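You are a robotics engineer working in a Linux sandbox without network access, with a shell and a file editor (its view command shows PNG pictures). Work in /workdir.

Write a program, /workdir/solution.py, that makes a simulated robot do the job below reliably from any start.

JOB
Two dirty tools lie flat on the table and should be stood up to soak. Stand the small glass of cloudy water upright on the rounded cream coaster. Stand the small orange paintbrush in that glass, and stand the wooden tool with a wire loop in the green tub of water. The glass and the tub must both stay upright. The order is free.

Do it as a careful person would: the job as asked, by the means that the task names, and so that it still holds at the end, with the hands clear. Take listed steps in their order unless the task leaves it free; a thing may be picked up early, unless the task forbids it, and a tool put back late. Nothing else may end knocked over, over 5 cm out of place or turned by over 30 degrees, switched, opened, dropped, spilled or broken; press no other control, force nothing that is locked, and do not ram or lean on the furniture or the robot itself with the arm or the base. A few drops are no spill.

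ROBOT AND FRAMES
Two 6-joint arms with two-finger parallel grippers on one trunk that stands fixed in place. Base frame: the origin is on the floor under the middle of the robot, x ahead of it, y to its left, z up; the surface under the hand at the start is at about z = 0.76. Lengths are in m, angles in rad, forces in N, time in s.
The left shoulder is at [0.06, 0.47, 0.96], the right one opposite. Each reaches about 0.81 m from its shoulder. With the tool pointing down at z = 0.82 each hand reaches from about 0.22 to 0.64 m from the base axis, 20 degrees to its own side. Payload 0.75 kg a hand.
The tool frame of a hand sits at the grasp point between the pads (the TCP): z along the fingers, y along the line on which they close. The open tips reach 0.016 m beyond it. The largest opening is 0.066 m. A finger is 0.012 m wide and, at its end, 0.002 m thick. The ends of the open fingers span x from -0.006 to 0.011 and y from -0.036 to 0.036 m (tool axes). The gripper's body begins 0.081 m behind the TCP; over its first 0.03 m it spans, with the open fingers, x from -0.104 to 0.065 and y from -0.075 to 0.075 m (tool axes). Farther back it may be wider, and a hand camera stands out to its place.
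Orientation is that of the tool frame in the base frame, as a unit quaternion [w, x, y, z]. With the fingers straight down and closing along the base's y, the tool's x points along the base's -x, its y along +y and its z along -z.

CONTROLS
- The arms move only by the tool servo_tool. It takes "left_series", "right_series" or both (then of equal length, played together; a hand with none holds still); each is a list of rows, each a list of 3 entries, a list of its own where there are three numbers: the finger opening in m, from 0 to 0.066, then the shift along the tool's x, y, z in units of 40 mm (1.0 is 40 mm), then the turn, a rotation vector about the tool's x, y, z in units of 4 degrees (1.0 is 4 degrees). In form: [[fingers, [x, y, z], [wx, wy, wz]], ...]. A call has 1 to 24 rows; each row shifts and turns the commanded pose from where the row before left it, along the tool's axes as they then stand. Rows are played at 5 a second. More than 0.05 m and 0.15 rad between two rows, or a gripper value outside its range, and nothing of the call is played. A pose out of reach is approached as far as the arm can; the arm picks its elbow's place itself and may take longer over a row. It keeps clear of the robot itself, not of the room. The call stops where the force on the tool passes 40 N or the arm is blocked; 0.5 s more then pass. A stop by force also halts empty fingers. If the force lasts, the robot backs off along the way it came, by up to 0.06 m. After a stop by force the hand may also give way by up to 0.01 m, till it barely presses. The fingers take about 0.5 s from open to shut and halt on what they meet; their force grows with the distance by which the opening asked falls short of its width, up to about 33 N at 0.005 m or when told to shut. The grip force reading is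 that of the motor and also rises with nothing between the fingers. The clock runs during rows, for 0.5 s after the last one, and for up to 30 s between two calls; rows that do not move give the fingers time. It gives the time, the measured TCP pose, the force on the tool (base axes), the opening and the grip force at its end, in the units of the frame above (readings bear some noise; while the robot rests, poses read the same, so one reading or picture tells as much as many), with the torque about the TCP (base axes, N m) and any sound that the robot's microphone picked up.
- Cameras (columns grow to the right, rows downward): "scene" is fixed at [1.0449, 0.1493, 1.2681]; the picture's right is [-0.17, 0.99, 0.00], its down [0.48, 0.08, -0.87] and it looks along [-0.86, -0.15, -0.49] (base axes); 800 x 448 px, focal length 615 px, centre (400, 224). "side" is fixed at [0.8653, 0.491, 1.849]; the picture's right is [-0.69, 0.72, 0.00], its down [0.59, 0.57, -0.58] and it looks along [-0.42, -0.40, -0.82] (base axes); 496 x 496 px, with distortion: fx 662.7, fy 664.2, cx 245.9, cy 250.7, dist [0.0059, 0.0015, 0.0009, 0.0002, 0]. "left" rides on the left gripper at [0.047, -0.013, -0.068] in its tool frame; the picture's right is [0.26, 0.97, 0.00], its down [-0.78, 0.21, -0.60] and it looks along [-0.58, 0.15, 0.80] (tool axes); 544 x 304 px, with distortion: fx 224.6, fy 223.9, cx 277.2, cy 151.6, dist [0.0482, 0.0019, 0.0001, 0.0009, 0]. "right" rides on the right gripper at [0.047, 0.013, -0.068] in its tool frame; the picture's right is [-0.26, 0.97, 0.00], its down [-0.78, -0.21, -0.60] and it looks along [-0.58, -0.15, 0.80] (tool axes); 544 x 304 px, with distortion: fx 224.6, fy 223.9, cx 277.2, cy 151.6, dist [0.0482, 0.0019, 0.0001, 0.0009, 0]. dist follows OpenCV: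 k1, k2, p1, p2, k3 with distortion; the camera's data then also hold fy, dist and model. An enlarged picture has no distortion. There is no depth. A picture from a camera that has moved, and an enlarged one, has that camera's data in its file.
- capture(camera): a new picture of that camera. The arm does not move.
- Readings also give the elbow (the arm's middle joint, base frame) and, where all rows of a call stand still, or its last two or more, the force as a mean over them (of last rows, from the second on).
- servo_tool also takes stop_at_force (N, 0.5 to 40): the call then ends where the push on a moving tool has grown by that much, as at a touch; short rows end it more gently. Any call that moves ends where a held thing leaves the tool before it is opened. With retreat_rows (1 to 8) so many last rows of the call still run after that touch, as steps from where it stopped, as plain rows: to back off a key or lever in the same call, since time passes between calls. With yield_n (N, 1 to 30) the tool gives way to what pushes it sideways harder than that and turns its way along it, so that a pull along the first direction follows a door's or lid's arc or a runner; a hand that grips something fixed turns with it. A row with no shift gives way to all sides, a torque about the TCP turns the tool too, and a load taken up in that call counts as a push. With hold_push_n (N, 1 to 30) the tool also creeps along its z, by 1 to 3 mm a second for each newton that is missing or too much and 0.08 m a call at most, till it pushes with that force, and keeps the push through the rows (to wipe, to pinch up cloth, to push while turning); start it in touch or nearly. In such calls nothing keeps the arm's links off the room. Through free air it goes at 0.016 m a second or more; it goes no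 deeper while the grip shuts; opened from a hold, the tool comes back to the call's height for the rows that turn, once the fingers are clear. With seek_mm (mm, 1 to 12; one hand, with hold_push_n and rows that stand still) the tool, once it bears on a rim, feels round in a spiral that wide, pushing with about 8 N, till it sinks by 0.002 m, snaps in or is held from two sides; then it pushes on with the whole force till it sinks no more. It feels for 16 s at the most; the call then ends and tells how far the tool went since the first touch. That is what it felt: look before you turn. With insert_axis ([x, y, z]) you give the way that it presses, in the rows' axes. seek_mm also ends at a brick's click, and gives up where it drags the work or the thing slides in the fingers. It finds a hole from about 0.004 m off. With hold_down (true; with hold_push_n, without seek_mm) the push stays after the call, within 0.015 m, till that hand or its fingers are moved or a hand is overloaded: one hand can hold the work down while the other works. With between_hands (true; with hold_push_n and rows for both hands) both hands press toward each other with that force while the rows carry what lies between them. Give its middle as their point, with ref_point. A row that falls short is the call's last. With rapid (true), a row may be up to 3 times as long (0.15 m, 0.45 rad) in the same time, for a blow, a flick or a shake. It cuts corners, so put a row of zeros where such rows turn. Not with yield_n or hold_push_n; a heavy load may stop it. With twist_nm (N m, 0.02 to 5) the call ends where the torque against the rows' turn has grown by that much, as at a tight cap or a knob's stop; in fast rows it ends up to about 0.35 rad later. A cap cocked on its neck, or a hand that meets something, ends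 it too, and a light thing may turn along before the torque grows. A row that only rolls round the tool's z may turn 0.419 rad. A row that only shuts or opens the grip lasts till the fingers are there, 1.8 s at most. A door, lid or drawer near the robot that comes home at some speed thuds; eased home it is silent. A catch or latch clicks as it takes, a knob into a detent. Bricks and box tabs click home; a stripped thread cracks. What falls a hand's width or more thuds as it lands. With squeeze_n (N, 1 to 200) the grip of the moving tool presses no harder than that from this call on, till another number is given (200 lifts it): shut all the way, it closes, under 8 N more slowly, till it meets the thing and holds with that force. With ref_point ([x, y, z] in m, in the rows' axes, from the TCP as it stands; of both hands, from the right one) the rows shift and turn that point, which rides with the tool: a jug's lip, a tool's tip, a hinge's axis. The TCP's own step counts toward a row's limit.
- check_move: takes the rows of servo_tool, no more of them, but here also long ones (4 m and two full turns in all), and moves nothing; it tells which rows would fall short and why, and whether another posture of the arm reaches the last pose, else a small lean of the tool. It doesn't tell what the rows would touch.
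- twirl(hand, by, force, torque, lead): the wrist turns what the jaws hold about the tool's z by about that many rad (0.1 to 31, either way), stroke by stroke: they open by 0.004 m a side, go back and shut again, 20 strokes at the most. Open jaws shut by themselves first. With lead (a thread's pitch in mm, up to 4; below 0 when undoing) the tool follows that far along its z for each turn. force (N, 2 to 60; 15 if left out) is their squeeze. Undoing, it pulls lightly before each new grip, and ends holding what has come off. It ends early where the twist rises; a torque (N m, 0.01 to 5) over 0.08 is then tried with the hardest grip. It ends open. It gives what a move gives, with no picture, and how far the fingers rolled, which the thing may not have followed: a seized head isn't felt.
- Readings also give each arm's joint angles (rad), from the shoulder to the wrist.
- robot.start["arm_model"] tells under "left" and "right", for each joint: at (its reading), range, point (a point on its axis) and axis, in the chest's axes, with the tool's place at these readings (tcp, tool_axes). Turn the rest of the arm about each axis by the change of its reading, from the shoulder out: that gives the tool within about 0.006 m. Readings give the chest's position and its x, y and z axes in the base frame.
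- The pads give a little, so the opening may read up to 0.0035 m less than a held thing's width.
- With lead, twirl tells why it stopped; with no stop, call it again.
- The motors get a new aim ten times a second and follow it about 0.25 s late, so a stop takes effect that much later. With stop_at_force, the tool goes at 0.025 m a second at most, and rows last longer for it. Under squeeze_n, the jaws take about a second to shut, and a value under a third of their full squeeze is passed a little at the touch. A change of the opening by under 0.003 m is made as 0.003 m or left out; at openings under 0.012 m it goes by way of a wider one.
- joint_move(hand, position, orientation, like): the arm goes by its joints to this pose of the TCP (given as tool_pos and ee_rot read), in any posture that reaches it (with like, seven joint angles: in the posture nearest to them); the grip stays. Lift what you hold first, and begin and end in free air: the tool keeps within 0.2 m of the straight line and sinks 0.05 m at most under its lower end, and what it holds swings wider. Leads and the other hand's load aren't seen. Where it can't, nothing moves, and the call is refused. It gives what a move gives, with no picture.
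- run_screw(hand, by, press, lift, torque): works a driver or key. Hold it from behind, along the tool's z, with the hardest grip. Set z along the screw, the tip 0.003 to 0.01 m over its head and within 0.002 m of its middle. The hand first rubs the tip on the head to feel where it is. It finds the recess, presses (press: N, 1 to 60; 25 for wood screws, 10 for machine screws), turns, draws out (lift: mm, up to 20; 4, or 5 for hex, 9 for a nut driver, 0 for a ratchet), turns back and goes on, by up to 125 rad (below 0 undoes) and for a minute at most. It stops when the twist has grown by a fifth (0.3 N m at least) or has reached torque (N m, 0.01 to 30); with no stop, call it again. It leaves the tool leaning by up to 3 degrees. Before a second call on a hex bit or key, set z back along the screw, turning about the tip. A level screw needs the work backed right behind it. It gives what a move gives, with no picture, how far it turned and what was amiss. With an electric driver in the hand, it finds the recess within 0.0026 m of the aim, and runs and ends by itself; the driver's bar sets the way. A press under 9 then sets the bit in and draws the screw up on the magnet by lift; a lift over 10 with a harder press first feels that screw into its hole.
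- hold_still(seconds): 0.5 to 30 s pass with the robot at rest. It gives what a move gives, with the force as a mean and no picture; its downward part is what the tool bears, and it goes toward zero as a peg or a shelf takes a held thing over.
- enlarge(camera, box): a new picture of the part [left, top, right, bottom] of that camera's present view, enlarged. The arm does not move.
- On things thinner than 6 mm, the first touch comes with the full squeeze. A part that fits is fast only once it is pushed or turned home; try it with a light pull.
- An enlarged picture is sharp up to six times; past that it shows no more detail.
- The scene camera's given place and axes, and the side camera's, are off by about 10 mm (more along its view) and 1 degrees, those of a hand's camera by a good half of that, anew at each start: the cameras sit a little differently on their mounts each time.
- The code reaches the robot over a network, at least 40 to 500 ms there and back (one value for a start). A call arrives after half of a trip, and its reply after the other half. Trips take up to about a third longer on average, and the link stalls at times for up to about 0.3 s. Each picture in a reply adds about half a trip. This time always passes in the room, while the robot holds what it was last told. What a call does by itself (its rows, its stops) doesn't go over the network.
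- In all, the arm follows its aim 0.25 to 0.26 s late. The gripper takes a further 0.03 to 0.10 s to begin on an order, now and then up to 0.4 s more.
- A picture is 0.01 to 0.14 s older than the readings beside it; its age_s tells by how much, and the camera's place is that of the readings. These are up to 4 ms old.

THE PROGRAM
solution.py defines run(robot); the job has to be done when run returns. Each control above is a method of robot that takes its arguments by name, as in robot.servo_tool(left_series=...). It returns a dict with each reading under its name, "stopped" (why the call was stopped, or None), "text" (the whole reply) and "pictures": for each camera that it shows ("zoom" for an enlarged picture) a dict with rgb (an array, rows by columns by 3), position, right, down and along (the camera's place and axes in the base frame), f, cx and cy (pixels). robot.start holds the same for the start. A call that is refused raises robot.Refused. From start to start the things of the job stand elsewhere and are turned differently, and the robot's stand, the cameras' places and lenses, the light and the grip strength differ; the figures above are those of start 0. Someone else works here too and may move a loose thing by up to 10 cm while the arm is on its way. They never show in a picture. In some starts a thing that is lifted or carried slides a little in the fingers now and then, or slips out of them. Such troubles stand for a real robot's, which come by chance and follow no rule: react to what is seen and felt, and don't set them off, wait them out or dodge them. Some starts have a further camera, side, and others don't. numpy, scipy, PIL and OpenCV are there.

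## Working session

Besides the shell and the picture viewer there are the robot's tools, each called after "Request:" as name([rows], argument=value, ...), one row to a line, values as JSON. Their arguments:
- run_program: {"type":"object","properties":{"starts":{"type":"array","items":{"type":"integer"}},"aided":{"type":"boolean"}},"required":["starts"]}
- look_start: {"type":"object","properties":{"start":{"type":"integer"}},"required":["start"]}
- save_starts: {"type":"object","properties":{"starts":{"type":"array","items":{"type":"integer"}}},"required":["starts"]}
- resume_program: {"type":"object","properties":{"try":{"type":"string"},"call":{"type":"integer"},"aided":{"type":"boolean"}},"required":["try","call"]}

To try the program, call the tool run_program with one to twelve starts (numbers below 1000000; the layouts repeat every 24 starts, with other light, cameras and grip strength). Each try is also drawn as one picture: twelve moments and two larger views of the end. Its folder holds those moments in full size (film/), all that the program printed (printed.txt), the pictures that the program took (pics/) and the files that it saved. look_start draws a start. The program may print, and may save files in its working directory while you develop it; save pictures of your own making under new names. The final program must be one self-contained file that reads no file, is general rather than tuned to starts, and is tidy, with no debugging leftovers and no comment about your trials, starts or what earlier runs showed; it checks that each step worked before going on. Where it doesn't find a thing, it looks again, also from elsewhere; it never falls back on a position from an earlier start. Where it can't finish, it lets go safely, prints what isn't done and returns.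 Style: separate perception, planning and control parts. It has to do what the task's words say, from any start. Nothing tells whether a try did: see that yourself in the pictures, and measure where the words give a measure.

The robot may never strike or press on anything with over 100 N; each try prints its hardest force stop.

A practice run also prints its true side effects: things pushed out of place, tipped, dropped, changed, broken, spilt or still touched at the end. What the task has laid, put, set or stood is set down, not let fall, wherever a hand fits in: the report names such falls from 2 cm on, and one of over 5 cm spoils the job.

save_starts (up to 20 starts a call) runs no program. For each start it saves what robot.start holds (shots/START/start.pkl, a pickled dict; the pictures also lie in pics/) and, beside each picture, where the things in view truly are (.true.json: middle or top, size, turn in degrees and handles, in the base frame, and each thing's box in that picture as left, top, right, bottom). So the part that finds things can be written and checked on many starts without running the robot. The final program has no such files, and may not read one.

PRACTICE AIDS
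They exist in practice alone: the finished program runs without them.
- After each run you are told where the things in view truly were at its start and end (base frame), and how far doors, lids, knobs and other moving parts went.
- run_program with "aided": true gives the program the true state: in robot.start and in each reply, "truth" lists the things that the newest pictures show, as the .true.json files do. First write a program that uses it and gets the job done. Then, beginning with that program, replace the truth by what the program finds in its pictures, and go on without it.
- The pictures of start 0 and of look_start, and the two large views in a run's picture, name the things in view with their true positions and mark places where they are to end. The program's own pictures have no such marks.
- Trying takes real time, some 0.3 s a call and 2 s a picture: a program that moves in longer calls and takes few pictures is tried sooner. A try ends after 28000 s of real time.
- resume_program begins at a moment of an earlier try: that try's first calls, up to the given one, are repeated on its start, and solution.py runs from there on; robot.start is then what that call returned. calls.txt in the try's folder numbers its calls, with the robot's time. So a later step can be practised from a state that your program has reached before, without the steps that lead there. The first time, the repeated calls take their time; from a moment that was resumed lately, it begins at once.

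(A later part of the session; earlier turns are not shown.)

```bash
cd /workdir && ls runs/031_start272 runs/031_start272/film runs/031_start272/pics | head -120; ls dev dev/parts; wc -l dev/parts/*.py
```

```text
runs/031_start272:
calls.txt
film
film.png
pics
printed.txt
solution.py

runs/031_start272/film:
00_0s.png
01_23s.png
02_48s.png
03_74s.png
04_98s.png
05_145s.png
06_170s.png
07_212s.png
08_262s.png
09_333s.png
10_415s.png
11_509s.png

runs/031_start272/pics:
000_left.json
000_left.png
000_right.json
000_right.png
000_scene.json
000_scene.png
000_side.json
000_side.png
007_zoom.json
007_zoom.png
008_zoom.json
008_zoom.png
009_zoom.json
009_zoom.png
010_zoom.json
010_zoom.png
011_zoom.json
011_zoom.png
012_zoom.json
012_zoom.png
013_zoom.json
013_zoom.png
014_zoom.json
014_zoom.png
015_zoom.json
015_zoom.png
016_zoom.json
016_zoom.png
020_zoom.json
020_zoom.png
021_zoom.json
021_zoom.png
022_zoom.json
022_zoom.png
023_zoom.json
023_zoom.png
027_zoom.json
027_zoom.png
028_zoom.json
028_zoom.png
029_zoom.json
029_zoom.png
030_zoom.json
030_zoom.png
034_zoom.json
034_zoom.png
035_zoom.json
035_zoom.png
040_zoom.json
040_zoom.png
041_zoom.json
041_zoom.png
042_zoom.json
042_zoom.png
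043_zoom.json
043_zoom.png
047_zoom.json
047_zoom.png
048_zoom.json
048_zoom.png
049_zoom.json
049_zoom.png
050_zoom.json
050_zoom.png
054_zoom.json
054_zoom.png
055_zoom.json
055_zoom.png
056_zoom.json
056_zoom.png
057_zoom.json
057_zoom.png
061_zoom.json
061_zoom.png
062_zoom.json
062_zoom.png
063_zoom.json
063_zoom.png
064_zoom.json
064_zoom.png
070_zoom.json
070_zoom.png
071_zoom.json
071_zoom.png
072_zoom.json
072_zoom.png
073_zoom.json
073_zoom.png
076_zoom.json
076_zoom.png
078_zoom.json
078_zoom.png
079_zoom.json
079_zoom.png
080_zoom.json
080_zoom.png
084_zoom.json
dev:
a1.py
a2.py
a3.py
a4.py
a5.py
a6.py
a7.py
a8.py
an.py
b1.py
b2.py
b3.py
b4.py
build.sh
c1.py
c2.py
check.py
clutter3.pkl
common.py
d1.py
d2.py
d3.py
d4.py
det.pkl
e1.py
e2.py
e3.py
e4.py
e5.py
e6.py
ed.py
explib.py
f1.py
f2.py
f2_0.pkl
f2_1.pkl
f3.py
f4.py
f4_0.pkl
f4_1.pkl
f5.py
force_skew.py
g1.py
g1_0.pkl
g1_1.pkl
g2.py
h1.py
h2.py
h2_0.pkl
h2_1.pkl
h3.py
j1.py
j2.py
joints.pkl
k1.py
k1_0.pkl
k1_1.pkl
k2.py
k3.py
k3_0.txt
k3_1.txt
k4.py
k4_0.txt
k4_1.txt
kin0.pkl
kin2.pkl
kin4.pkl
lib.py
m1.py
m2.py
m3.py
mat.pkl
n.sh
neg.pkl
p1.py
p2.py
p3.py
p3_0.txt
p3_1.txt
parts
parts_before_wiring
parts_v023
q1.py
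r1.py
r2.py
r3.py
r4.py
r5.py
r6.py
r7.py
recorder.py
replay.py
s1.py
stub.py
vals.py

dev/parts:
00_header.py
10_geometry.py
15_bodies.py
20_pictures.py
30_evidence.py
32_finding.py
35_clutter.py
38_scene.py
50_planning.py
60_control.py
70_job.py
   27 dev/parts/00_header.py
  163 dev/parts/10_geometry.py
  111 dev/parts/15_bodies.py
  258 dev/parts/20_pictures.py
   52 dev/parts/30_evidence.py
  246 dev/parts/32_finding.py
   60 dev/parts/35_clutter.py
   45 dev/parts/38_scene.py
  293 dev/parts/50_planning.py
  163 dev/parts/60_control.py
  278 dev/parts/70_job.py
 1696 total
```

View /workdir/runs/031_start272/film.png

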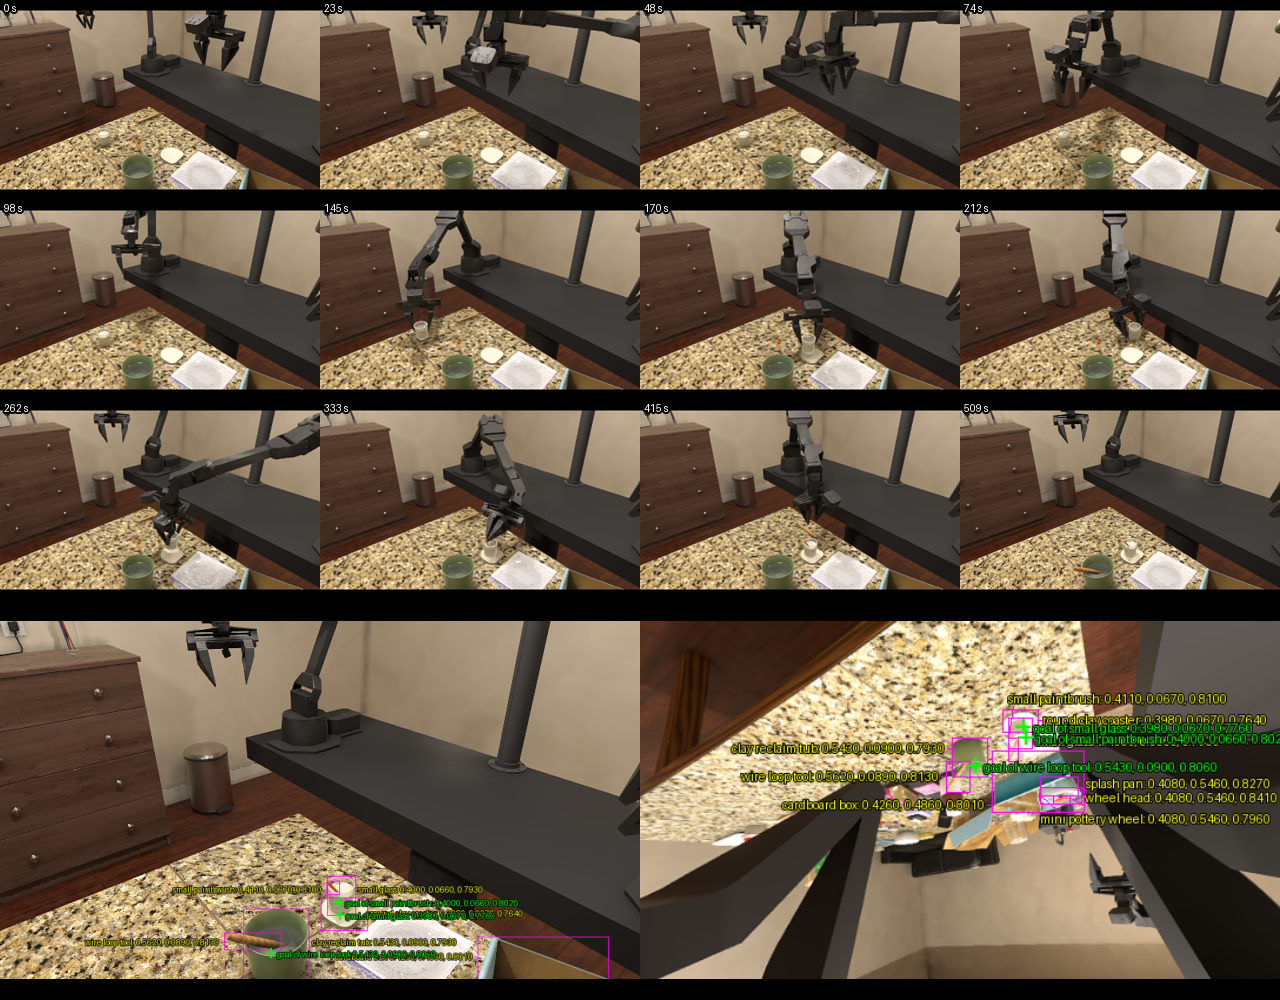

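```bash
cd /workdir && cat dev/parts/60_control.py dev/parts/70_job.py
```

```text
# =============================================================================
# Control
# =============================================================================

class Arm:
    """Moves one arm through true stances, allowing for its calibration and friction."""

    # How far a joint's aim must lead it to move it toward larger or smaller angles.
    LEAD_UP = np.array([0.002, 0.009, 0.007, 0.003, 0.002, 0.004])
    LEAD_DOWN = np.array([-0.001, -0.020, -0.007, -0.005, -0.007, -0.002])
    ROWS_PER_CALL = 24

    def __init__(self, rig, side):
        self.rig, self.side = rig, side
        self.kinematics = rig.kinematics[side]
        self.opening = WIDE_OPEN
        self.aim = self.readings

    @property
    def readings(self):
        return np.array(self.rig.reply[f"{self.side}_joint angles"])[Kinematics.REAL_JOINTS]

    @property
    def pose(self):
        return self.rig.calibration.tool_pose(self.side, self.readings)

    @property
    def stance(self):
        pose = self.pose
        azimuth = np.arctan2(-pose[0, 1], pose[1, 1])
        tilt = np.arctan2(pose[:3, 2] @ heading(azimuth), -pose[2, 2])
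        return self.kinematics.unwound([*pose[:3, 3], azimuth, tilt])

    @property
    def width(self):
        return self.rig.reply[f"{self.side}_gripper_width"]

    @property
    def support(self):
        """The upward force on the hand, with the joints' friction in it."""
        return self.rig.reply[f"{self.side}_ft_force"][2]

    def follow(self, route, pace=1.0, opening=None):
        """Goes through the stances of `route` in turn, easing in and out."""
        self.opening = self.opening if opening is None else opening
        corners = np.array([self.stance, *self.kinematics.unwound(route)])
        legs = np.diff(corners, axis=0)
        rows = np.maximum(np.linalg.norm(legs[:, :3], axis=1) / 0.022,
                          np.linalg.norm(legs[:, 3:], axis=1) / 0.085) / pace
        reached = np.r_[0, np.cumsum(rows + 1e-9)]
        calls = int(np.ceil(reached[-1] / (self.ROWS_PER_CALL - 4)))
        length = reached[-1] / calls
        count = int(np.ceil(length)) + (3 if length > 2 else 1)
        speeds = np.minimum(np.minimum(np.arange(count) + 1, count - np.arange(count)), 2.5)
        for call in range(calls):
            marks = length * (call + np.cumsum(speeds) / speeds.sum())
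            stances = np.stack([np.interp(marks, reached, column) for column in corners.T], 1)
            self._play(self._aims(stances))

    def settle(self, stance, tolerance=0.002):
        """Corrects what friction left of the way to `stance`."""
        for _ in range(3):
            if np.linalg.norm(self.pose[:3, 3] - stance[:3]) < tolerance:
                return
            self._play(self._aims([stance]) * 2)

    def touch_down(self, stance):
        """Goes to just over `stance`, and on down by small steps until the hand or its load bears lightly."""
        self.follow([shifted(stance, 0.008 * UP)], pace=0.4)
        heights, free = [], 4.0
        for _ in range(20):
            now = self.stance
            heights.append(now[2] - stance[2])
            stalled = len(heights) > 3 and heights[-4] - heights[-1] < 0.0004
            bearing = self.support > free + (4 if heights[-1] < 0.005 else 10)
            if bearing or heights[-1] < (0.002 if stalled else -0.006):
                break
            if heights[-1] > 0.004:
                free = np.clip(self.support, free, 7.0)
            wanted = (now + stance) / 2
            wanted[2] = now[2] - 0.0015
            self._play(self._aims([wanted]))
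        if heights[-1] > 0.006:
            raise Setback(f"the {self.side} hand bears on something before it is down")
        self.rest(share=0.5)

    def rest(self, share=1.0):
        """Takes the pull, or a share of it, off the joints, so that the arm doesn't creep or press on."""
        slack = self.readings + (self.LEAD_UP + self.LEAD_DOWN) / 2
        self._play([self.aim + share * (slack - self.aim)])

    def grip(self, opening, steps):
        """Moves the jaws gently to an opening, and gives them time to get there. If a
        fingertip catches on the table, the arm gives way and the jaws go on from there."""
        self.opening = opening
        for _ in range(3):
            openings = np.r_[np.linspace(self.width, opening, steps + 1)[1:], opening, opening]
            with suppress(Setback):
                return self._play([self.aim] * len(openings), openings)
        raise Setback(f"the {self.side} jaws are stuck")

    def _aims(self, stances):
        """Joint aims that bring the tool to each stance despite the joints' friction."""
        at, aims = self.readings, []
        lead = self.aim - at
        for wanted in self.rig.calibration.readings_for(self.side, stances):
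            up, down = wanted - at > 0.0008, wanted - at < -0.0008
            lead = np.where(up, np.maximum(lead, self.LEAD_UP), lead)
            lead = np.where(down, np.minimum(lead, self.LEAD_DOWN), lead)
            lead = np.clip(lead, 2 * self.LEAD_DOWN - 0.01, 2 * self.LEAD_UP + 0.01)
            at = np.where(up | down, wanted, at)
            aims.append(wanted + lead)
        return aims

    def _play(self, aims, openings=None):
        rows, before = [], self.kinematics.pose(self.aim)
        openings = np.full(len(aims), self.opening) if openings is None else openings.clip(0, WIDE_OPEN)
        for aim, opening in zip(aims, openings):
            after = self.kinematics.pose(aim)
            step = pose_change(np.eye(4), np.linalg.inv(before) @ after)
            rows.append([float(opening), (step[:3] / 0.04).tolist(), (np.degrees(step[3:]) / 4).tolist()])
            before = after
        reply = self.rig.reply = self.rig.call("servo_tool", **{f"{self.side}_series": rows})
        self.aim = self.readings if reply["stopped"] else aims[-1]
        if reply["stopped"]:
            raise Setback(f"the {self.side} arm stopped: {reply['stopped']}")


class Rig:
    """The robot: its two arms, its cameras and their calibration."""

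    def __init__(self, robot):
        self.robot, self.reply = robot, robot.start
        self.lenses = robot.start["pictures"]
        self.kinematics = {side: Kinematics(robot.start["arm_model"][side], robot.start["chest position"])
                           for side in SIDES}
        self.calibration = Calibration(self.kinematics, self.lenses)
        self.arms = {side: Arm(self, side) for side in SIDES}
        self.mounts = {side: np.linalg.inv(self.arms[side].pose) @ told_pose(self.lenses[side]) for side in SIDES}

    def call(self, control, **arguments):
        try:
            return getattr(self.robot, control)(**arguments)
        except self.robot.Refused as refusal:
            raise Setback(f"a call was refused: {refusal}") from None

    def look(self, cameras, points, detail):
        """A view from each camera that can see some of the points, enlarged to about
        `detail` pixels per metre."""
        joints = {side: arm.readings for side, arm in self.arms.items()}
        openings = {side: arm.width for side, arm in self.arms.items()}
        views = []
        for camera in cameras:
            lens = self.lenses[camera]
            told = (self.kinematics[camera].pose(joints[camera]) @ self.mounts[camera]
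                    if camera in SIDES else told_pose(lens))
            to_camera = np.linalg.inv(self.calibration.camera_pose(camera, told, joints))
            boxes, depth = zoom_boxes(lens, carry(to_camera, points), detail)
            tiles = [self.call("enlarge", camera=camera, box=box)["pictures"]["zoom"] for box in boxes]
            if tiles:
                views.append(View(camera, tiles, depth, joints, openings))
                self.calibration.place(views[-1])
        return views
# =============================================================================
# The job
# =============================================================================

class Job:
    """Looks, plans and moves one thing at a time until everything is at its goal."""

    # Between them, these show all of the table from many sides and turn every joint.
    LOOKOUTS = [(0.28, 0.10, 1.02, 10, -14), (0.41, 0.10, 1.02, 25, -5), (0.50, 0.10, 0.99, -20, 18),
                (0.46, 0.12, 0.98, -120, 12), (0.44, 0.14, 1.00, -175, -15), (0.30, 0.08, 0.99, -85, -8),
                (0.36, 0.20, 0.98, -55, 28)]
    TABLE = lattice(np.linspace(0.2, 0.74, 19), np.linspace(-0.38, 0.32, 24), [TABLE_Z])
    BALL = np.array([point for point in lattice(*[np.linspace(-1, 1, 7)] * 3) if point @ point < 1.1])
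    MOST_MOVES = 14

    def __init__(self, robot):
        self.rig = Rig(robot)
        self.arms, self.cameras = self.rig.arms, list(self.rig.lenses)
        self.scene, self.hold = None, None

    def run(self):
        try:
            self.survey()
            for _ in range(self.MOST_MOVES):
                choice = self.choose()
                if choice is None:
                    break
                self.move(*choice)
        except Setback as setback:
            print(f"Giving up: {setback}.")
        for kind in self.scene.left_to_do() if self.scene else GOALS:
            print(f"Not done: the {kind.name} was not seen standing on or in the {GOALS[kind].name}.")

    def move(self, visit, relayed):
        """Takes one thing a stage toward its goal, and looks at the outcome."""
        try:
            self.take(visit)
            self.leave(visit.side, relayed)
        except Setback as setback:
            print(f"Trying again: {setback}.")
            self.let_go(visit.side)
        self.go_home(visit.side)
        self.check()

    # ----- knowing where things are

    def survey(self):
        """Calibrates the robot on the table and finds the things and the clutter."""
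        for side, arm in self.arms.items():
            arm.follow([HOMES[side]], opening=WIDE_OPEN)
            arm.rest()
        for shift in ([0, 0, 0], [-0.02, 0.02, 0.01], [0.01, -0.02, -0.01]):
            views = self.rig.look([camera for camera in self.rig.lenses if camera not in SIDES], self.TABLE, 1700)
            for side, arm in self.arms.items():
                for lookout in self.LOOKOUTS:
                    arm.follow([shifted(stance_of(side, *lookout), shift)])
                    arm.rest()
                    views += self.rig.look([side], self.TABLE, 1200)
                arm.follow([HOMES[side]])
                arm.rest()
            agreeing = self.rig.calibration.fit(views)
            if all(agreeing.count(side) > len(self.LOOKOUTS) / 2 for side in SIDES):
                self.cameras = [camera for camera in self.rig.lenses if camera in agreeing]
                self.scene = Scene([view for view in views if view.camera in self.cameras])
                if not self.scene.lost:
                    return
        if not self.scene:
            raise Setback("the cameras could not be calibrated")

    def glance(self, things):
        """Close views of the places of some things, from every camera."""
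        points = padded(np.concatenate([thing.surface() for thing in things]), 0.025)
        return self.rig.look(self.cameras, points, 1800)

    def look_at(self, kind):
        """Looks for a thing at its last place. Tells whether it is seen to have moved."""
        last = self.scene.things[kind]
        self.scene.update([kind], self.glance([last]))
        return not self.scene.things[kind].is_like(last)

    def check(self):
        """Looks whether the things are where they should be, and searches for those that aren't."""
        for kind in sorted(self.scene.things, key=KINDS.index):
            # What has moved may have been only partly in the picture.
            if self.look_at(kind):
                self.look_at(kind)
        self.search(SIDES)

    def search(self, free_sides):
        """Looks all over the table for what is lost: from where the cameras are, and
        then from the lookouts of the hands that are free."""
        if not self.scene.lost:
            return
        views = self.rig.look(self.cameras, self.TABLE, 1400)
        self.scene.update(self.scene.lost, views, anywhere=True)
        for side in free_sides:
            if self.scene.lost:
                for lookout in self.LOOKOUTS:
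                    with suppress(Setback):
                        self.travel(side, stance_of(side, *lookout), WIDE_OPEN)
                        views += self.rig.look([side], self.TABLE, 1200)
                self.go_home(side)
                self.scene.update(self.scene.lost, views, anywhere=True)

    def is_holding(self, side):
        """Whether the jaws stand as wide as the thing that they should hold."""
        radius = self.hold.kind.radius if self.hold else np.inf
        return 0.6 * radius < self.arms[side].width < 2 * radius + 0.003

    def feel(self, side):
        if not self.is_holding(side):
            raise Setback(f"the {self.hold.kind.name} is not in the {side} hand")

    def watch_hold(self, side, kinds=()):
        """Measures how the held thing sits in the hand, and where some other things are.
        Unless the thing clearly sits as it did, a look all round the fingers follows."""
        self.feel(side)
        pose, held = self.arms[side].pose, self.hold.kind
        views = self.glance([self.hold.carried(pose)] + [self.scene.things[kind] for kind in kinds])
        hold = self.scene.measure_hold(self.hold, pose, views)
        if not self.hold.is_like(hold):
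            all_round = self.rig.look(self.cameras, pose[:3, 3] + held.length * self.BALL, 1800)
            hold = self.scene.measure_hold(hold or self.hold, pose, all_round, anywhere=True)
        if not hold:
            raise Setback(f"the {held.name} is not to be seen in the {side} hand")
        self.hold = hold
        self.scene.update(kinds, views)

    # ----- deciding

    def planner(self):
        stances = {side: arm.stance for side, arm in self.arms.items()}
        return Planner(self.rig.kinematics, self.scene.clutter, self.scene.things, stances)

    def choose(self):
        """The next pick: the glass before the tools, the easier tool first."""
        choices = []
        for kind in filter(self.scene.is_known, self.scene.left_to_do()):
            if self.scene.things[kind].is_raised_tool:
                self.scene.clutter.level_under(self.scene.things[kind])
            visit, relayed = self.planner().transfer(kind)
            if visit and kind is GLASS:
                return visit, relayed
            if visit:
                choices.append((visit, relayed))
        return min(choices, key=lambda choice: choice[0].cost, default=None)

    # ----- moving

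    def travel(self, side, goal, opening, hold=None, short=0.0):
        """Goes by a clear route to a stance, or until it is `short` of it."""
        arm = self.arms[side]
        route = self.planner().route(side, goal, arm.width if hold else opening, hold)
        if route is None:
            raise Setback(f"no clear way for the {side} arm")
        route = route[:1 + np.argmax(np.linalg.norm(route[:, :3] - goal[:3], axis=1) <= short)]
        arm.follow(route, pace=0.45 if hold and hold.kind is GLASS else 0.9, opening=opening)
        arm.rest()

    def go_home(self, side):
        arm, home = self.arms[side], HOMES[side]
        route = self.planner().route(side, home, arm.opening)
        arm.follow([shifted(arm.stance, 0.1 * UP), home] if route is None else route)
        arm.grip(WIDE_OPEN, steps=1)
        arm.rest()

    def take(self, visit):
        """Picks a thing up."""
        side, kind, arm = visit.side, visit.hold.kind, self.arms[visit.side]
        self.travel(side, visit.stances[0], opening_for(kind))
        visit = self.aim_again(visit)
        before, at, _ = visit.stances
        arm.follow([at + (before - at) * (0.65 if kind is GLASS else 0.35)], pace=0.4)
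        arm.rest()
        visit = self.aim_again(visit)
        _, at, raised = visit.stances
        # Only the table is felt for: anything else under a tool might give way and be pinched with it.
        if kind is GLASS or self.scene.things[kind].is_raised_tool:
            arm.follow([at], pace=0.3)
            arm.settle(at)
        else:
            arm.touch_down(at)
        self.hold = visit.hold
        arm.grip(0.0, steps=6)
        self.feel(side)
        arm.follow([raised], pace=0.3)
        arm.settle(raised, 0.005)
        self.watch_hold(side)

    def aim_again(self, visit):
        """The same pick, aimed at where the thing is now seen."""
        kind = visit.hold.kind
        self.look_at(kind)
        again = self.planner().pick(visit.side, visit.hold, visit)
        if kind in self.scene.lost or np.isinf(again.cost) or effort(visit.stances[1], again.stances[1]) > 0.015:
            raise Setback(f"the {kind.name} is not where it was")
        return again

    def leave(self, side, on_table):
        """Brings the held thing to its goal, or to a stop on the table, and lets go."""
        arm = self.arms[side]
        for _ in range(3):
            above, at, after = self.line_up(side, on_table)
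            if self.lower(side, at, on_table):
                self.release(side)
                arm.follow([after], pace=0.4)
                return
            arm.follow([above], pace=0.3)
        raise Setback(f"the {self.hold.kind.name} does not go into its place")

    def line_up(self, side, on_table):
        """Carries the held thing to over its place, as both are seen from there.
        Gives the stances for leaving it."""
        kind, arm, visit, arrived = self.hold.kind, self.arms[side], None, False
        for _ in range(7):
            plan = self.planner().set_down if on_table else self.planner().delivery
            last, visit = visit, plan(side, self.hold, visit)
            if np.isinf(visit.cost):
                raise Setback(f"no place for the {kind.name}")
            if arrived and effort(last.stances[0], visit.stances[0]) < 0.02:
                arm.follow(visit.stances[:1], pace=0.3)
                arm.settle(visit.stances[0])
                return visit.stances
            # The glass stops short for a look: had it slid down in the jaws, it would sweep the coaster away.
            arrived = bool(last) or kind is not GLASS or on_table
            self.travel(side, visit.stances[0], 0.0, self.hold, short=0.0 if arrived else 0.1)
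            self.watch_hold(side, [] if on_table else [GOALS[kind]])
            if not on_table and not self.scene.is_known(kind):
                self.search([other(side)])
                # A coaster that shows nowhere else is hidden under the glass.
                if kind in TOOLS and not self.scene.is_known(kind):
                    raise Setback(f"the {GOALS[kind].name} is not to be seen")
        raise Setback(f"the {kind.name} does not line up with its place")

    def lower(self, side, stance, on_table):
        """Lowers the held thing into its place. Tells whether it may be let go there."""
        kind, arm = self.hold.kind, self.arms[side]
        try:
            if on_table or kind is GLASS:
                arm.touch_down(stance)
                return True
            arm.follow([stance], pace=0.25)
            arm.settle(stance)
            self.watch_hold(side, [GOALS[kind]])
        except Setback:
            self.feel(side)
            return False
        self.search([])
        return self.scene.is_over_goal(kind)

    def release(self, side):
        arm, kind = self.arms[side], self.hold.kind
        self.scene.things[kind], self.hold = self.hold.carried(arm.pose), None
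        arm.grip(opening_for(kind), steps=5)

    def let_go(self, side):
        """Sets down what the hand still holds, if need be right where it is, and draws the open hand back."""
        arm = self.arms[side]
        if self.is_holding(side):
            try:
                arm.follow([shifted(arm.stance, 0.03 * UP)], pace=0.3)
                return self.leave(side, on_table=True)
            except Setback:
                if self.is_holding(side):
                    self.lower_in_place(side)
        if self.hold:
            self.release(side)
        arm.follow([shifted(arm.stance, -Planner.BACK_OFF * arm.pose[:3, 2])], pace=0.5)

    def lower_in_place(self, side):
        arm = self.arms[side]
        lowest = carry(arm.pose, np.concatenate([self.hold.surface(), *finger_points(arm.width, 0.02)]))[:, 2].min()
        with suppress(Setback):
            arm.touch_down(shifted(arm.stance, (TABLE_Z - lowest) * UP))


def run(robot):
    Job(robot).run()
```

```bash
cd /workdir && cat dev/r4.py; echo ------; cat dev/r5.py; echo ------; cat dev/replay.py | head -80; grep -v enlarge runs/031_start272/calls.txt | awk '{printf "%s:%s ", $1,$2}'
```

```text
from replay import *
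rig,B,views=start_scene(sys.argv[1])
for i,(n,tm,looks) in enumerate(B[15:],15):
    out=[]
    for l in looks[-2:]:
        A=np.eye(3)*1e-6; y=np.zeros(3)
        for cam,g,j in l:
            P=rig.calibration.camera_pose(cam,told_pose(g[-1]),j); r=np.mean([[(w/2-t['cx'])/t['f'],(h/2-t['cy'])/t['f'],1] for t in g for h,w in [cv2.imread(t['path']).shape[:2]]],0)
            r=unit(P[:3,:3]@r); M=np.eye(3)-np.outer(r,r); A+=M; y+=M@P[:3,3]
        if len(l)>2: out.append(str(np.linalg.solve(A,y).round(3)))
    for s in SIDES:
        q=looks[0][0][2][s]; p=rig.calibration.tool_pose(s,q)
        if np.linalg.norm(p[:3,3]-HOMES[s][:3])>0.06:
            az=np.arctan2(-p[0,1],p[1,1]); out.append(s+fmt(np.r_[p[:3,3],az,np.arctan2(p[:3,2]@heading(az),-p[2,2])]))
    if len(looks)>1 or len(looks[0])>2: print(i,n,tm,len(looks),*out)
------
from replay import *
rig,B,views=start_scene(sys.argv[1]); ims=[]
for a in sys.argv[2:]:
    b,_,k=a.partition('.'); vs=mkviews(rig,B[int(b)][2][int(k or 0)])
    ims+=[label(fit_to(u8(v.image),310,250),a+v.camera) for v in vs]+[np.zeros((9,9,3),np.uint8)]*(len(rig.lenses)-len(vs))
save('r1',grid(ims,len(rig.lenses)))
------
from lib import *
import json,sys
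def ik(K,pose):
    axes=pose[:3,:3]; x,y,z=pose[:3,3]-K.hand*axes[:,2]-K.shoulder
    bend=np.arccos(np.clip((x*x+y*y+z*z-K.upper**2-K.fore**2)/(2*K.upper*K.fore),-1,1)); lift=np.arctan2(np.hypot(x,y),z)-np.arctan2(K.fore*np.sin(bend),K.upper+K.fore*np.cos(bend)); t=np.arctan2(y,x)
    r=(about(2,t)@about(1,lift+bend)).T@axes
    return np.array([K.sense*t,lift-K.crook,bend+K.crook,K.sense*np.arctan2(r[1,2],r[0,2]),np.arccos(np.clip(r[2,2],-1,1)),K.sense*np.arctan2(r[2,1],-r[2,0])])
class FakeRobot:
    def __init__(s,d): s.start=d
def replay(run):
    """batches: list of (first call, time, [looks]); a look is a list of views"""
    d,_=load(int(run.split('start')[1])); rig=Rig(FakeRobot(d)); root=f'/workdir/runs/{run}/'
    calls=[l.split() for l in open(root+'calls.txt')]; pics=iter(sorted(glob.glob(root+'pics/*_zoom.json'),key=lambda p:int(os.path.basename(p).split('_')[0])))
    batches=[]; prev=None
    for c in calls:
        if c[-1]=='enlarge':
            if prev!='enlarge': batches.append((int(c[0]),float(c[1]),[]))
            p=next(pics); t=json.load(open(p)); t['path']=p[:-4]+'png'; g=batches[-1][2]
            if g and np.linalg.norm(np.subtract(g[-1][-1]['position'],t['position']))<0.004: g[-1].append(t)
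            else: g.append([t])
        prev=c[-1]
    home={s:rig.kinematics[s].joints(HOMES[s])[0] for s in SIDES}; out=[]; last={s:np.array(d['pictures'][s]['position']) for s in SIDES}
    for n,tm,groups in batches:
        joints=dict(home); cams=[]
        for g in groups:
            told=told_pose(g[-1]); cam=[c for c in rig.lenses if c not in SIDES and np.linalg.norm(told[:3,3]-rig.lenses[c]['position'])<0.003]
            if not cam:
                o=[]
                for s in SIDES:
                    tool=told@np.linalg.inv(rig.mounts[s]); q=ik(rig.kinematics[s],tool); K=rig.kinematics[s]
                    o.append((abs(tool[2,1])+np.maximum(np.maximum(K.limits[:,0]-q,q-K.limits[:,1]),0).sum()+10*np.linalg.norm(K.pose(q)[:3,3]-tool[:3,3])+0.3*np.linalg.norm(told[:3,3]-last[s]),s,q))
                if len(out)<15: o=[o[0 if len(out)<8 else 1]]
                _,s,q=min(o,key=lambda a:a[0]); joints[s]=q; cam=[s]; last[s]=told[:3,3]
            cams.append(cam[0])
        looks=[]; order=list(rig.lenses)
        for cam,g in zip(cams,groups):
            if not looks or order.index(cam)<=order.index(looks[-1][-1][0]): looks.append([])
            looks[-1].append((cam,g,joints))
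        out.append((n,tm,looks))
    return rig,out
def mkviews(rig,look,place=True,openings=None):
    vs=[]
    for cam,g,joints in look:
        tiles=[dict(t,rgb=cv2.imread(t['path'])[...,::-1]) for t in g]
        v=View(cam,tiles,1.0,joints,openings or dict(left=0.066,right=0.066)); rig.calibration.place(v)
        c=v.pose[:3,3]; ray=v.pose[:3,:3]@np.linalg.solve(v.lens,[v.image.shape[1]/2,v.image.shape[0]/2,1.]); v.detail=v.lens[0,0]/np.clip((0.78-c[2])/min(ray[2],-0.1),0.08,1.5); vs.append(v)
    return vs
def start_scene(run):
    rig,B=replay(run); f=f'/workdir/runs/{run}/cal.npy'
    views=sum((mkviews(rig,l) for b in B[:15] for l in b[2]),[])
    for v in views: v.detail=v.lens[0,0]; set_detail(v,TABLE)
    if os.path.exists(f): rig.calibration.values=np.load(f); [rig.calibration.place(v) for v in views]
    else: print(rig.calibration.fit(views)); np.save(f,rig.calibration.values)
    return rig,B,views
if __name__=='__main__':
    rig,B,views=start_scene(sys.argv[1]); S=Scene(views)
    for k,t in S.things.items(): print(k.name,t.middle.round(3))
    for i,(n,tm,looks) in enumerate(B[15:],15): print(i,n,tm,[''.join(c[0][:2]+str(len(c[1])) for c in l) for l in looks])
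1:4.6 2:5.4 3:10.1 4:10.9 15:18.3 16:19.1 21:22.6 22:23.4 27:27.6 28:28.5 31:32.4 32:35.8 33:36.7 38:41.3 39:42.1 44:48.0 45:48.8 50:52.9 51:53.7 56:57.8 57:58.6 58:63.8 59:64.6 64:67.9 65:68.7 70:73.0 71:73.9 74:77.7 75:81.2 76:82.0 81:86.7 82:87.5 87:93.3 88:94.2 93:98.4 94:99.3 99:103.3 100:104.1 101:129.2 102:130.0 107:132.9 108:133.7 113:137.2 114:138.3 115:139.3 116:140.3 117:142.8 118:145.0 119:146.0 124:151.5 125:152.3 131:157.3 132:158.2 137:161.5 138:162.6 139:163.6 140:164.6 141:166.0 142:167.0 143:167.8 148:170.2 149:171.3 154:174.7 155:175.7 156:176.8 157:177.8 158:178.9 159:180.0 160:180.8 165:183.4 166:184.3 171:187.5 172:188.5 173:189.5 174:190.5 175:191.9 176:194.1 177:199.2 178:200.2 183:204.0 184:205.0 185:206.0 186:207.0 187:208.9 188:209.7 189:212.1 190:214.9 191:220.0 192:221.2 193:222.0 214:231.8 215:235.2 216:236.1 221:239.0 222:239.8 227:243.4 228:246.1 229:248.4 230:249.4 235:251.8 236:252.6 241:257.0 242:257.9 247:260.4 248:261.4 249:262.4 250:264.2 251:265.1 252:265.9 253:266.7 254:267.6 255:268.4 256:269.2 257:270.0 258:273.3 259:275.9 260:280.8 261:282.0 262:282.8 283:294.9 284:298.4 285:299.3 290:302.5 291:303.5 296:306.1 297:306.9 298:307.8 299:308.6 300:310.3 301:312.8 302:315.2 303:316.2 308:321.4 309:325.4 310:326.3 316:328.9 317:332.9 318:334.0 319:335.0 324:338.6 325:341.3 326:345.6 327:349.7 328:352.0 329:352.8 350:366.5 351:367.3 356:371.0 357:371.8 362:374.4 363:375.2 364:376.1 365:377.0 366:377.8 367:378.6 368:379.4 369:380.3 370:381.1 371:381.9 372:384.4 373:387.0 378:392.7 379:396.1 380:396.9 385:401.3 386:402.4 387:404.4 388:405.2 389:406.0 390:406.9 391:407.7 392:408.5 393:409.3 394:410.2 395:412.4 396:415.0 397:420.2 398:422.1 399:422.9 420:434.8 421:439.8 422:440.7 427:444.2 428:445.0 433:447.6 434:448.4 435:449.2 436:450.1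 437:450.9 438:451.7 439:452.6 440:453.4 441:454.2 442:455.0 443:462.4 444:465.1 445:466.1 450:472.8 451:478.0 452:478.8 458:482.0 459:486.6 460:487.6 466:491.8 467:494.4 468:499.5 469:501.3 470:502.1 
```

Request:
save_starts(starts=[272])

```text
shots/272: start.pkl, pics/000_scene.true.json, pics/000_right.true.json, pics/000_left.true.json, pics/000_side.true.json
```

```bash
cd /workdir/dev && cat recorder.py; cat build.sh; cat an.py | head -60
```

```text
import pickle as _pickle, time as _time, traceback as _tb
NAMES={'small glass':GLASS,'round clay coaster':COASTER,'small paintbrush':BRUSH,'wire loop tool':LOOP_TOOL,'clay reclaim tub':TUB}
class REC:
    truth={}; looks=[]; events=[]; n=0; t=0; job=None; trace=[]; fits=[]; on=False
NOTES=[]
def note(*a): NOTES.append('[%d %.0fs] '%(REC.n,REC.t)+' '.join(np.array2string(x,precision=1,suppress_small=True,max_line_width=200) if isinstance(x,np.ndarray) else ('%.2f'%x if isinstance(x,(float,np.floating)) else str(x)) for x in a))
def dump(name,x): _pickle.dump(x,open(name,'wb'))
class Recorder:
    def __init__(s,robot):
        s.robot=robot; s.start=robot.start; s.Refused=robot.Refused; s.see(robot.start)
        if 'left' not in s.start['pictures'] or 'right' not in s.start['pictures'] or 'scene' not in s.start['pictures']:
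            pics={}
            for c in ('scene','right','left','side'):
                with suppress(Exception): pics[c]=robot.capture(camera=c)['pictures'][c]
            s.start['pictures']=pics
    def see(s,r):
        for t in r.get('truth',[]):
            old=REC.truth.get(t['name'])
            held=REC.job and (REC.job.hold and NAMES.get(t['name']) is REC.job.hold.kind)
            if old and 'centre' in t and t['name'] not in('used paper towel','lid') and not held and np.linalg.norm(np.subtract(old['centre'],t['centre']))>0.004: note('MOVED',t['name'],(np.subtract(t['centre'],old['centre']))*1e3,'since',old['n'])
            REC.truth[t['name']]=dict(t,n=REC.n)
            if t['name'] in NAMES: REC.trace.append((REC.n,REC.t,t))
    def __getattr__(s,name):
        def f(**k):
            r=getattr(s.robot,name)(**k); REC.n+=1; REC.t=r.get('time',REC.t); s.see(r)
            if r.get('stopped'): note('STOPPED',r['stopped'])
            if name!='enlarge':
                REC.events.append((REC.n,name,k,{a:b for a,b in r.items() if a not in('pictures','truth')}))
                for a in r:
                    if 'sound' in a or 'heard' in a or 'short' in a: note(a,r[a])
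            return r
        return f
_vinit=View.__init__
def _vi(self,camera,tiles,depth,joints,openings):
    _vinit(self,camera,tiles,depth,joints,openings)
    self.raw=dict(depth=depth,camera=camera,told=self.told,joints=joints,openings=openings,pics=[(cv2.imencode('.jpg',t['rgb'][...,2::-1],[1,97,cv2.IMWRITE_JPEG_SAMPLING_FACTOR,cv2.IMWRITE_JPEG_SAMPLING_FACTOR_444])[1],lens_matrix(t['f'],t['cx'],t['cy'])) for t in tiles])
View.__init__=_vi
def pack(views):
    for v in views: v.raw['pose']=v.pose
    return [v.raw for v in views]
def tup(t): return None if t is None else (t.kind.name,t.base.copy(),t.axis.copy())
def true_thing(kind):
    t=[REC.truth.get(n) for n,k in NAMES.items() if k is kind][0]
    if t is None: return None
    c=np.array(t['centre'])
    if kind in TOOLS:
        el=np.radians(np.arange(0,90,0.25)); ext=np.ptp(t['foot_top_z']); w=t['size'][2]; tilt=np.radians(t['tilt'] if t['tilt']<=90 else 180-t['tilt'])
        roll=np.arccos(np.clip(np.cos(tilt)/np.cos(el),0,1)); model=kind.length*np.sin(el)+(w*np.cos(roll)+t['size'][1]*np.sin(roll))*np.cos(el)
        up=np.sin(el[np.argmin(abs(model-ext)+1e3*(el>tilt+0.01))]); up=0 if up<0.03 else up
        ax=-heading(np.radians(t['yaw']))*np.sqrt(1-up*up)+up*UP
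        if not up and c[2]<TABLE_Z+kind.radius+0.002: c[2]=TABLE_Z+kind.radius
        return Thing(kind,c-ax*kind.length/2,ax)
    return Thing(kind,np.r_[c[:2],t['foot_top_z'][0]],UP)
def record(what,views,**k): REC.looks.append(dict(what=what,n=REC.n,views=pack(views),truth=dict(REC.truth),**k))
def ang(a,b): return np.degrees(np.arccos(np.clip(a.axis@b.axis,-1,1)))
_cert=Finder.certainty
def _c(self,thing):
    c=_cert(self,thing); REC.fits.append((c,thing)); return c
Finder.certainty=_c
_find,_fih=find,find_in_hand
def versus(f):
    t=true_thing(f.kind)
    return ['err',(f.middle-t.middle)*1e3,ang(f,t)] if t else []
def find(kind,views,things,anywhere=False):
    REC.fits=[]; f=_find(kind,views,things,anywhere); last=things.get(kind)
    cert=[c for c,x in REC.fits if x is f][0] if f else max([c for c,x in REC.fits],default=0.)
    record('find',views,kind=kind.name,anywhere=anywhere,things=[tup(x) for x in things.values()],found=tup(f),cert=cert)
    note('L%d'%(len(REC.looks)-1),'wide' if anywhere else 'near',kind.name[:5],'nv',len(views),'cert',cert,*((['shift',(f.middle-last.middle)*1e3] if last else ['at',f.middle*1e3])+versus(f) if f else ['NONE']))
    return f
def find_in_hand(hold,pose,views,anywhere=False):
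    REC.fits=[]; h=_fih(hold,pose,views,anywhere); record('hand',views,hold=tup(hold),tool=pose,found=tup(h),cert=REC.fits[-1][0],anywhere=anywhere)
    note('L%d'%(len(REC.looks)-1),'handW' if anywhere else 'hand',hold.kind.name[:5],'nv',len(views),'cert',REC.fits[-1][0],*(['shift',(h.middle-hold.middle)*1e3,ang(h,hold)]+versus(h.carried(pose)) if h else ['NONE']))
    return h
def spy(cls,name,before=None,after=None):
    old=getattr(cls,name)
    def f(self,*a,**k):
        if before: before(self,*a,**k)
        r=old(self,*a,**k)
        if after: after(self,r,*a,**k)
        return r
    setattr(cls,name,f)
def st(s): return '(%.3f %.3f %.3f %.0f %.0f)'%(*s[:3],*np.degrees(s[3:]))
spy(Calibration,'fit',after=lambda s,r,v:note('fit',{c:r.count(c) for c in r}))
spy(Job,'move',before=lambda s,v,rel:note('MOVE',v.hold.kind.name[:5],v.side,'relayed' if rel else '','cost',v.cost,st(v.stances[1]),'grip %.3f'%(-v.hold.base@v.hold.axis)))
spy(Job,'lower',before=lambda s,side,at,t:note('lower',st(at),'lean',np.degrees(np.arccos((stance_axes(at)@s.hold.axis)[2]))),after=lambda s,r,side,at,t:note('lowered',r,'off',(s.arms[side].stance-at)[:3]*1e3,'fz',s.arms[side].support))
spy(Job,'let_go',before=lambda s,side:note('LET_GO',_tb.format_exc().strip().split('\n')[-1]))
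spy(Arm,'grip',after=lambda s,r,o,steps:o==0 and note('gripped w',s.width*1e3,'fz',s.support))
spy(Arm,'touch_down',after=lambda s,r,at:note('touched',(s.stance-at)[:3]*1e3,'fz',s.support))
def run(robot):
    job=None
    try:
        job=REC.job=Job(Recorder(robot)); job.run()
    except Exception: print(_tb.format_exc()[-900:])
    finally:
        note('end',[(n[6:11],t['tilt']) for n,t in REC.truth.items() if n in NAMES]); open('notes.txt','w').write('\n'.join(NOTES)+'\n')
        dump('data.pkl',dict(looks=REC.looks,start=dict(robot.start),values=job.rig.calibration.values,events=REC.events,trace=REC.trace))
#!/bin/bash
# build.sh [extra files]: parts + extras -> solution.py
cd /workdir/dev; python3 - "$@" <<'P'
import sys,glob
open('/workdir/solution.py','w').write('\n\n\n'.join(open(f).read().strip('\n') for f in sorted(glob.glob('parts/*.py'))+sys.argv[1:])+'\n')
P
python3 -m py_compile /workdir/solution.py; rm -rf /workdir/__pycache__
python3 check.py
import glob,re,sys,numpy as np
for p in sorted(glob.glob('/workdir/runs/%s_*/notes.txt'%sys.argv[1])):
    out=[]; moves=''
    for l in open(p):
        l=re.sub(r' +',' ',l).replace('[ ','[').replace(' ]',']').strip(); n=l.split()[0][1:]; body=l.split('] ',1)[1]
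        if body.startswith('MOVE '): w=body.split(); moves+=' '+w[1][0]+w[2][0]+('~' if 'relayed' in w else '')
        elif body.startswith('MOVED'):
            v=np.array(re.search(r'\[(.*?)\]',body)[1].split(),float)
            if not(('paintb' in body or 'loop' in body) and v[2]<-3 and np.linalg.norm(v)<30): out.append(n+' '+body[6:].split(' since')[0].replace('small ',''))
        elif body.startswith(('LET','STOP','lowered False')): out.append(n+' '+body.replace('<run_path>.Setback: ','')[:60]) if 'STOPPED' not in body or 'force' in body else 0
        elif body.startswith('fit') and (body.count('7')<1 or 'scene' not in body): out.append(body)
        elif m:=re.search(r'shift \[(.*?)\] ([\d.]+) err \[(.*?)\] ([\d.]+)',body):
            s,e=(np.array(m[i].split(),float) for i in(1,3))
            if np.linalg.norm(s)>11 or float(m[2])>9 or np.linalg.norm(e)>14 or float(m[4])>9: out.append(n+' '+body.replace(' nv 4',''))
        elif 'NONE' in body and ('wide' in body or 'hand' in body or 'paint' not in body and 'wire' not in body): out.append(n+' '+body)
        elif m:=re.search(r'touched \[(.*?)\]',body):
            v=np.array(m[1].split(),float)
            if abs(v).max()>4.5: out.append(n+' '+body)
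    print(p.split('/')[-2],moves); [print('    ',o) for o in out]
```

```bash
cd /workdir/dev && export OMP_NUM_THREADS=1 OPENBLAS_NUM_THREADS=1 && timeout 500 python3 r4.py 031_start272
```

```text
['scene', 'side', 'left', 'left', 'left', 'left', 'left', 'left', 'left', 'right', 'right', 'right', 'right', 'right', 'right']
15 103 130.1 1 [ 0.539 -0.142  0.785] right(0.53 -0.18 0.840   61  23)
16 109 133.8 1 [ 0.539 -0.142  0.786] right(0.53 -0.17 0.821   60  23)
17 120 146.1 1 [ 0.542 -0.142  0.816] right(0.54 -0.15 0.826   60  24)
18 126 152.4 1 [0.446 0.012 0.785] right(0.47 -0.03 0.809   61  21)
19 133 158.3 1 [0.41  0.063 0.791] right(0.41 0.05 0.807   60  22)
20 144 167.9 1 [0.41  0.062 0.798] right(0.41 0.05 0.817   61  23)
21 150 171.4 1 [0.41  0.062 0.793] right(0.41 0.05 0.809   60  22)
22 161 180.9 1 [0.408 0.064 0.797] right(0.40 0.05 0.816   60  23)
23 167 184.4 1 [0.408 0.063 0.793] right(0.41 0.05 0.811   60  22)
24 179 200.3 1 [ 0.327 -0.008  0.804] right(0.33 -0.01 0.811   90  22)
25 194 222.2 5 [ 0.316 -0.156  0.777] [ 0.452 -0.074  0.761]
26 217 236.2 1 [ 0.322 -0.007  0.786] left(0.33 -0.00 0.857  -75   4)
27 223 239.9 1 [ 0.322 -0.006  0.786] left(0.32 -0.00 0.835  -75   4)
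28 231 249.6 1 [ 0.323 -0.007  0.817] left(0.32 -0.00 0.827  -75   4)
29 237 252.7 1 [0.361 0.02  0.795] left(0.33 0.00 0.828  -75   4)
30 243 258.1 1 [0.404 0.057 0.8  ] left(0.40 0.07 0.829  -75   3)
31 263 282.9 5 [ 0.314 -0.155  0.777] [ 0.451 -0.074  0.761]
32 286 299.4 1 [ 0.454 -0.068  0.765] right(0.46 -0.06 0.816   72  -3)
33 292 303.6 1 [ 0.457 -0.068  0.767] right(0.47 -0.06 0.786   70  -2)
34 304 316.3 1 [ 0.453 -0.07   0.804] right(0.46 -0.05 0.813   68  -1)
35 311 326.4 1 [0.419 0.066 0.87 ] right(0.42 0.07 0.923   17  67)
36 320 335.1 1 [0.413 0.062 0.813] right(0.42 0.06 0.847   13  67)
37 330 352.9 5 [ 0.32  -0.158  0.775] [0.418 0.063 0.817]
38 352 367.5 1 [ 0.319 -0.166  0.773] right(0.35 -0.16 0.839   -3   1)
39 358 371.9 1 [ 0.319 -0.166  0.773] right(0.35 -0.16 0.800   -2   1)
40 374 387.1 1 [ 0.319 -0.166  0.813] right(0.35 -0.17 0.817   -1   0)
41 381 397.1 1 [ 0.326 -0.045  0.813] right(0.32 -0.01 0.815   93   2)
42 400 423.0 5 [ 0.323 -0.06   0.762] [0.416 0.062 0.813]
43 423 440.8 1 [ 0.324 -0.049  0.765] left(0.32 -0.01 0.835   88  -8)
44 429 445.2 1 [ 0.325 -0.05   0.766] left(0.32 -0.01 0.798   89  -8)
45 446 466.2 1 [ 0.324 -0.051  0.804] left(0.32 -0.02 0.816   89  -8)
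46 453 478.9 1 [0.579 0.084 0.895] left(0.60 0.09 0.955   -4  46)
47 461 487.7 1 [0.568 0.084 0.834] left(0.59 0.09 0.866   -0  45)
48 471 502.3 6 [0.571 0.083 0.819] [0.415 0.063 0.812]
```

```bash
cd /workdir && cp solution.py dev/final_257f20eb.py.txt && cd dev && ./build.sh recorder.py && md5sum ../solution.py
```

```text
unused: ['_time']
e50d5a709c8f884c9bf13b84cef65147  ../solution.py
```

Request:
run_program(starts=[272], aided=true)

```text
start 272: the program ran to its end; ended at 414 s after 383 calls; force stops 0; side effects: none; picture: runs/033_start272/film.png
truly, at the start (base frame, m): small glass middle [0.536, -0.139, 0.785], turned -151.0 degrees; round clay coaster middle [0.398, 0.067, 0.764], turned -78.0 degrees; small paintbrush middle [0.447, -0.07, 0.762], turned -109.0 degrees; wire loop tool middle [0.301, -0.165, 0.766], turned 178.0 degrees; clay reclaim tub middle [0.543, 0.09, 0.793], turned -164.0 degrees; clear plastic film middle [0.388, 0.201, 0.773], its own corners [[0.304, 0.271, 0.76], [0.291, 0.151, 0.76], [0.472, 0.131, 0.76], [0.486, 0.248, 0.76]], 99% lying open; clear parts tray middle [0.386, 0.195, 0.769], turned -90.0 degrees; instruction leaflet middle [0.377, 0.189, 0.76], its own corners [[0.288, 0.247, 0.76], [0.308, 0.109, 0.76], [0.466, 0.132, 0.76], [0.446, 0.27, 0.76]], 100% lying open; used paper towel middle [0.344, 0.397, 0.765], its own corners [[0.296, 0.427, 0.763], [0.342, 0.34, 0.765], [0.392, 0.366, 0.763], [0.347, 0.454, 0.764]], 100% lying open; used paper towel middle [0.335, 0.421, 0.77], its own corners [[0.29, 0.483, 0.769], [0.352, 0.345, 0.768], [0.379, 0.359, 0.771], [0.317, 0.497, 0.771]], 90% lying open
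truly, at the end (base frame, m): small glass middle [0.398, 0.068, 0.793], turned -151.0 degrees; round clay coaster middle [0.398, 0.067, 0.764], turned -78.0 degrees; small paintbrush middle [0.409, 0.069, 0.81], turned -163.0 degrees; wire loop tool middle [0.551, 0.073, 0.813], turned 111.0 degrees; clay reclaim tub middle [0.543, 0.09, 0.793], turned -164.0 degrees; wheel head middle [0.408, 0.546, 0.841], turned -90.0 degrees; used paper towel middle [0.335, 0.421, 0.77], its own corners [[0.29, 0.483, 0.769], [0.352, 0.345, 0.768], [0.379, 0.359, 0.771], [0.317, 0.497, 0.771]], 90% lying open; wheel speed dial middle [0.412, 0.481, 0.799], turned to 0.0 degrees (shut 0.0, open 180.0); used paper towel middle [0.344, 0.397, 0.765], its own corners [[0.296, 0.427, 0.763], [0.342, 0.34, 0.765], [0.392, 0.366, 0.763], [0.347, 0.454, 0.764]], 100% lying open; splash pan middle [0.408, 0.546, 0.827], turned -79.0 degrees; cardboard box middle [0.426, 0.486, 0.801], turned -71.0 degrees; vase shaping guide middle [0.366, 0.467, 0.767], turned -90.0 degrees; bowl shaping guide middle [0.381, 0.481, 0.767], turned -90.0 degrees; mini pottery wheel middle [0.408, 0.546, 0.796], turned -79.0 degrees; smeared foil scrap middle [0.291, 0.529, 0.764], its own corners [[0.269, 0.557, 0.763], [0.275, 0.497, 0.763], [0.313, 0.501, 0.763], [0.307, 0.561, 0.763]], 100% lying open; clay comb middle [0.34, 0.544, 0.764], turned -90.0 degrees
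truly, parts that move: wheel speed dial turns from 0 (shut) to 180 (open) degrees: 0 at the start, 0 to 0 on the way, 0 at the end
```

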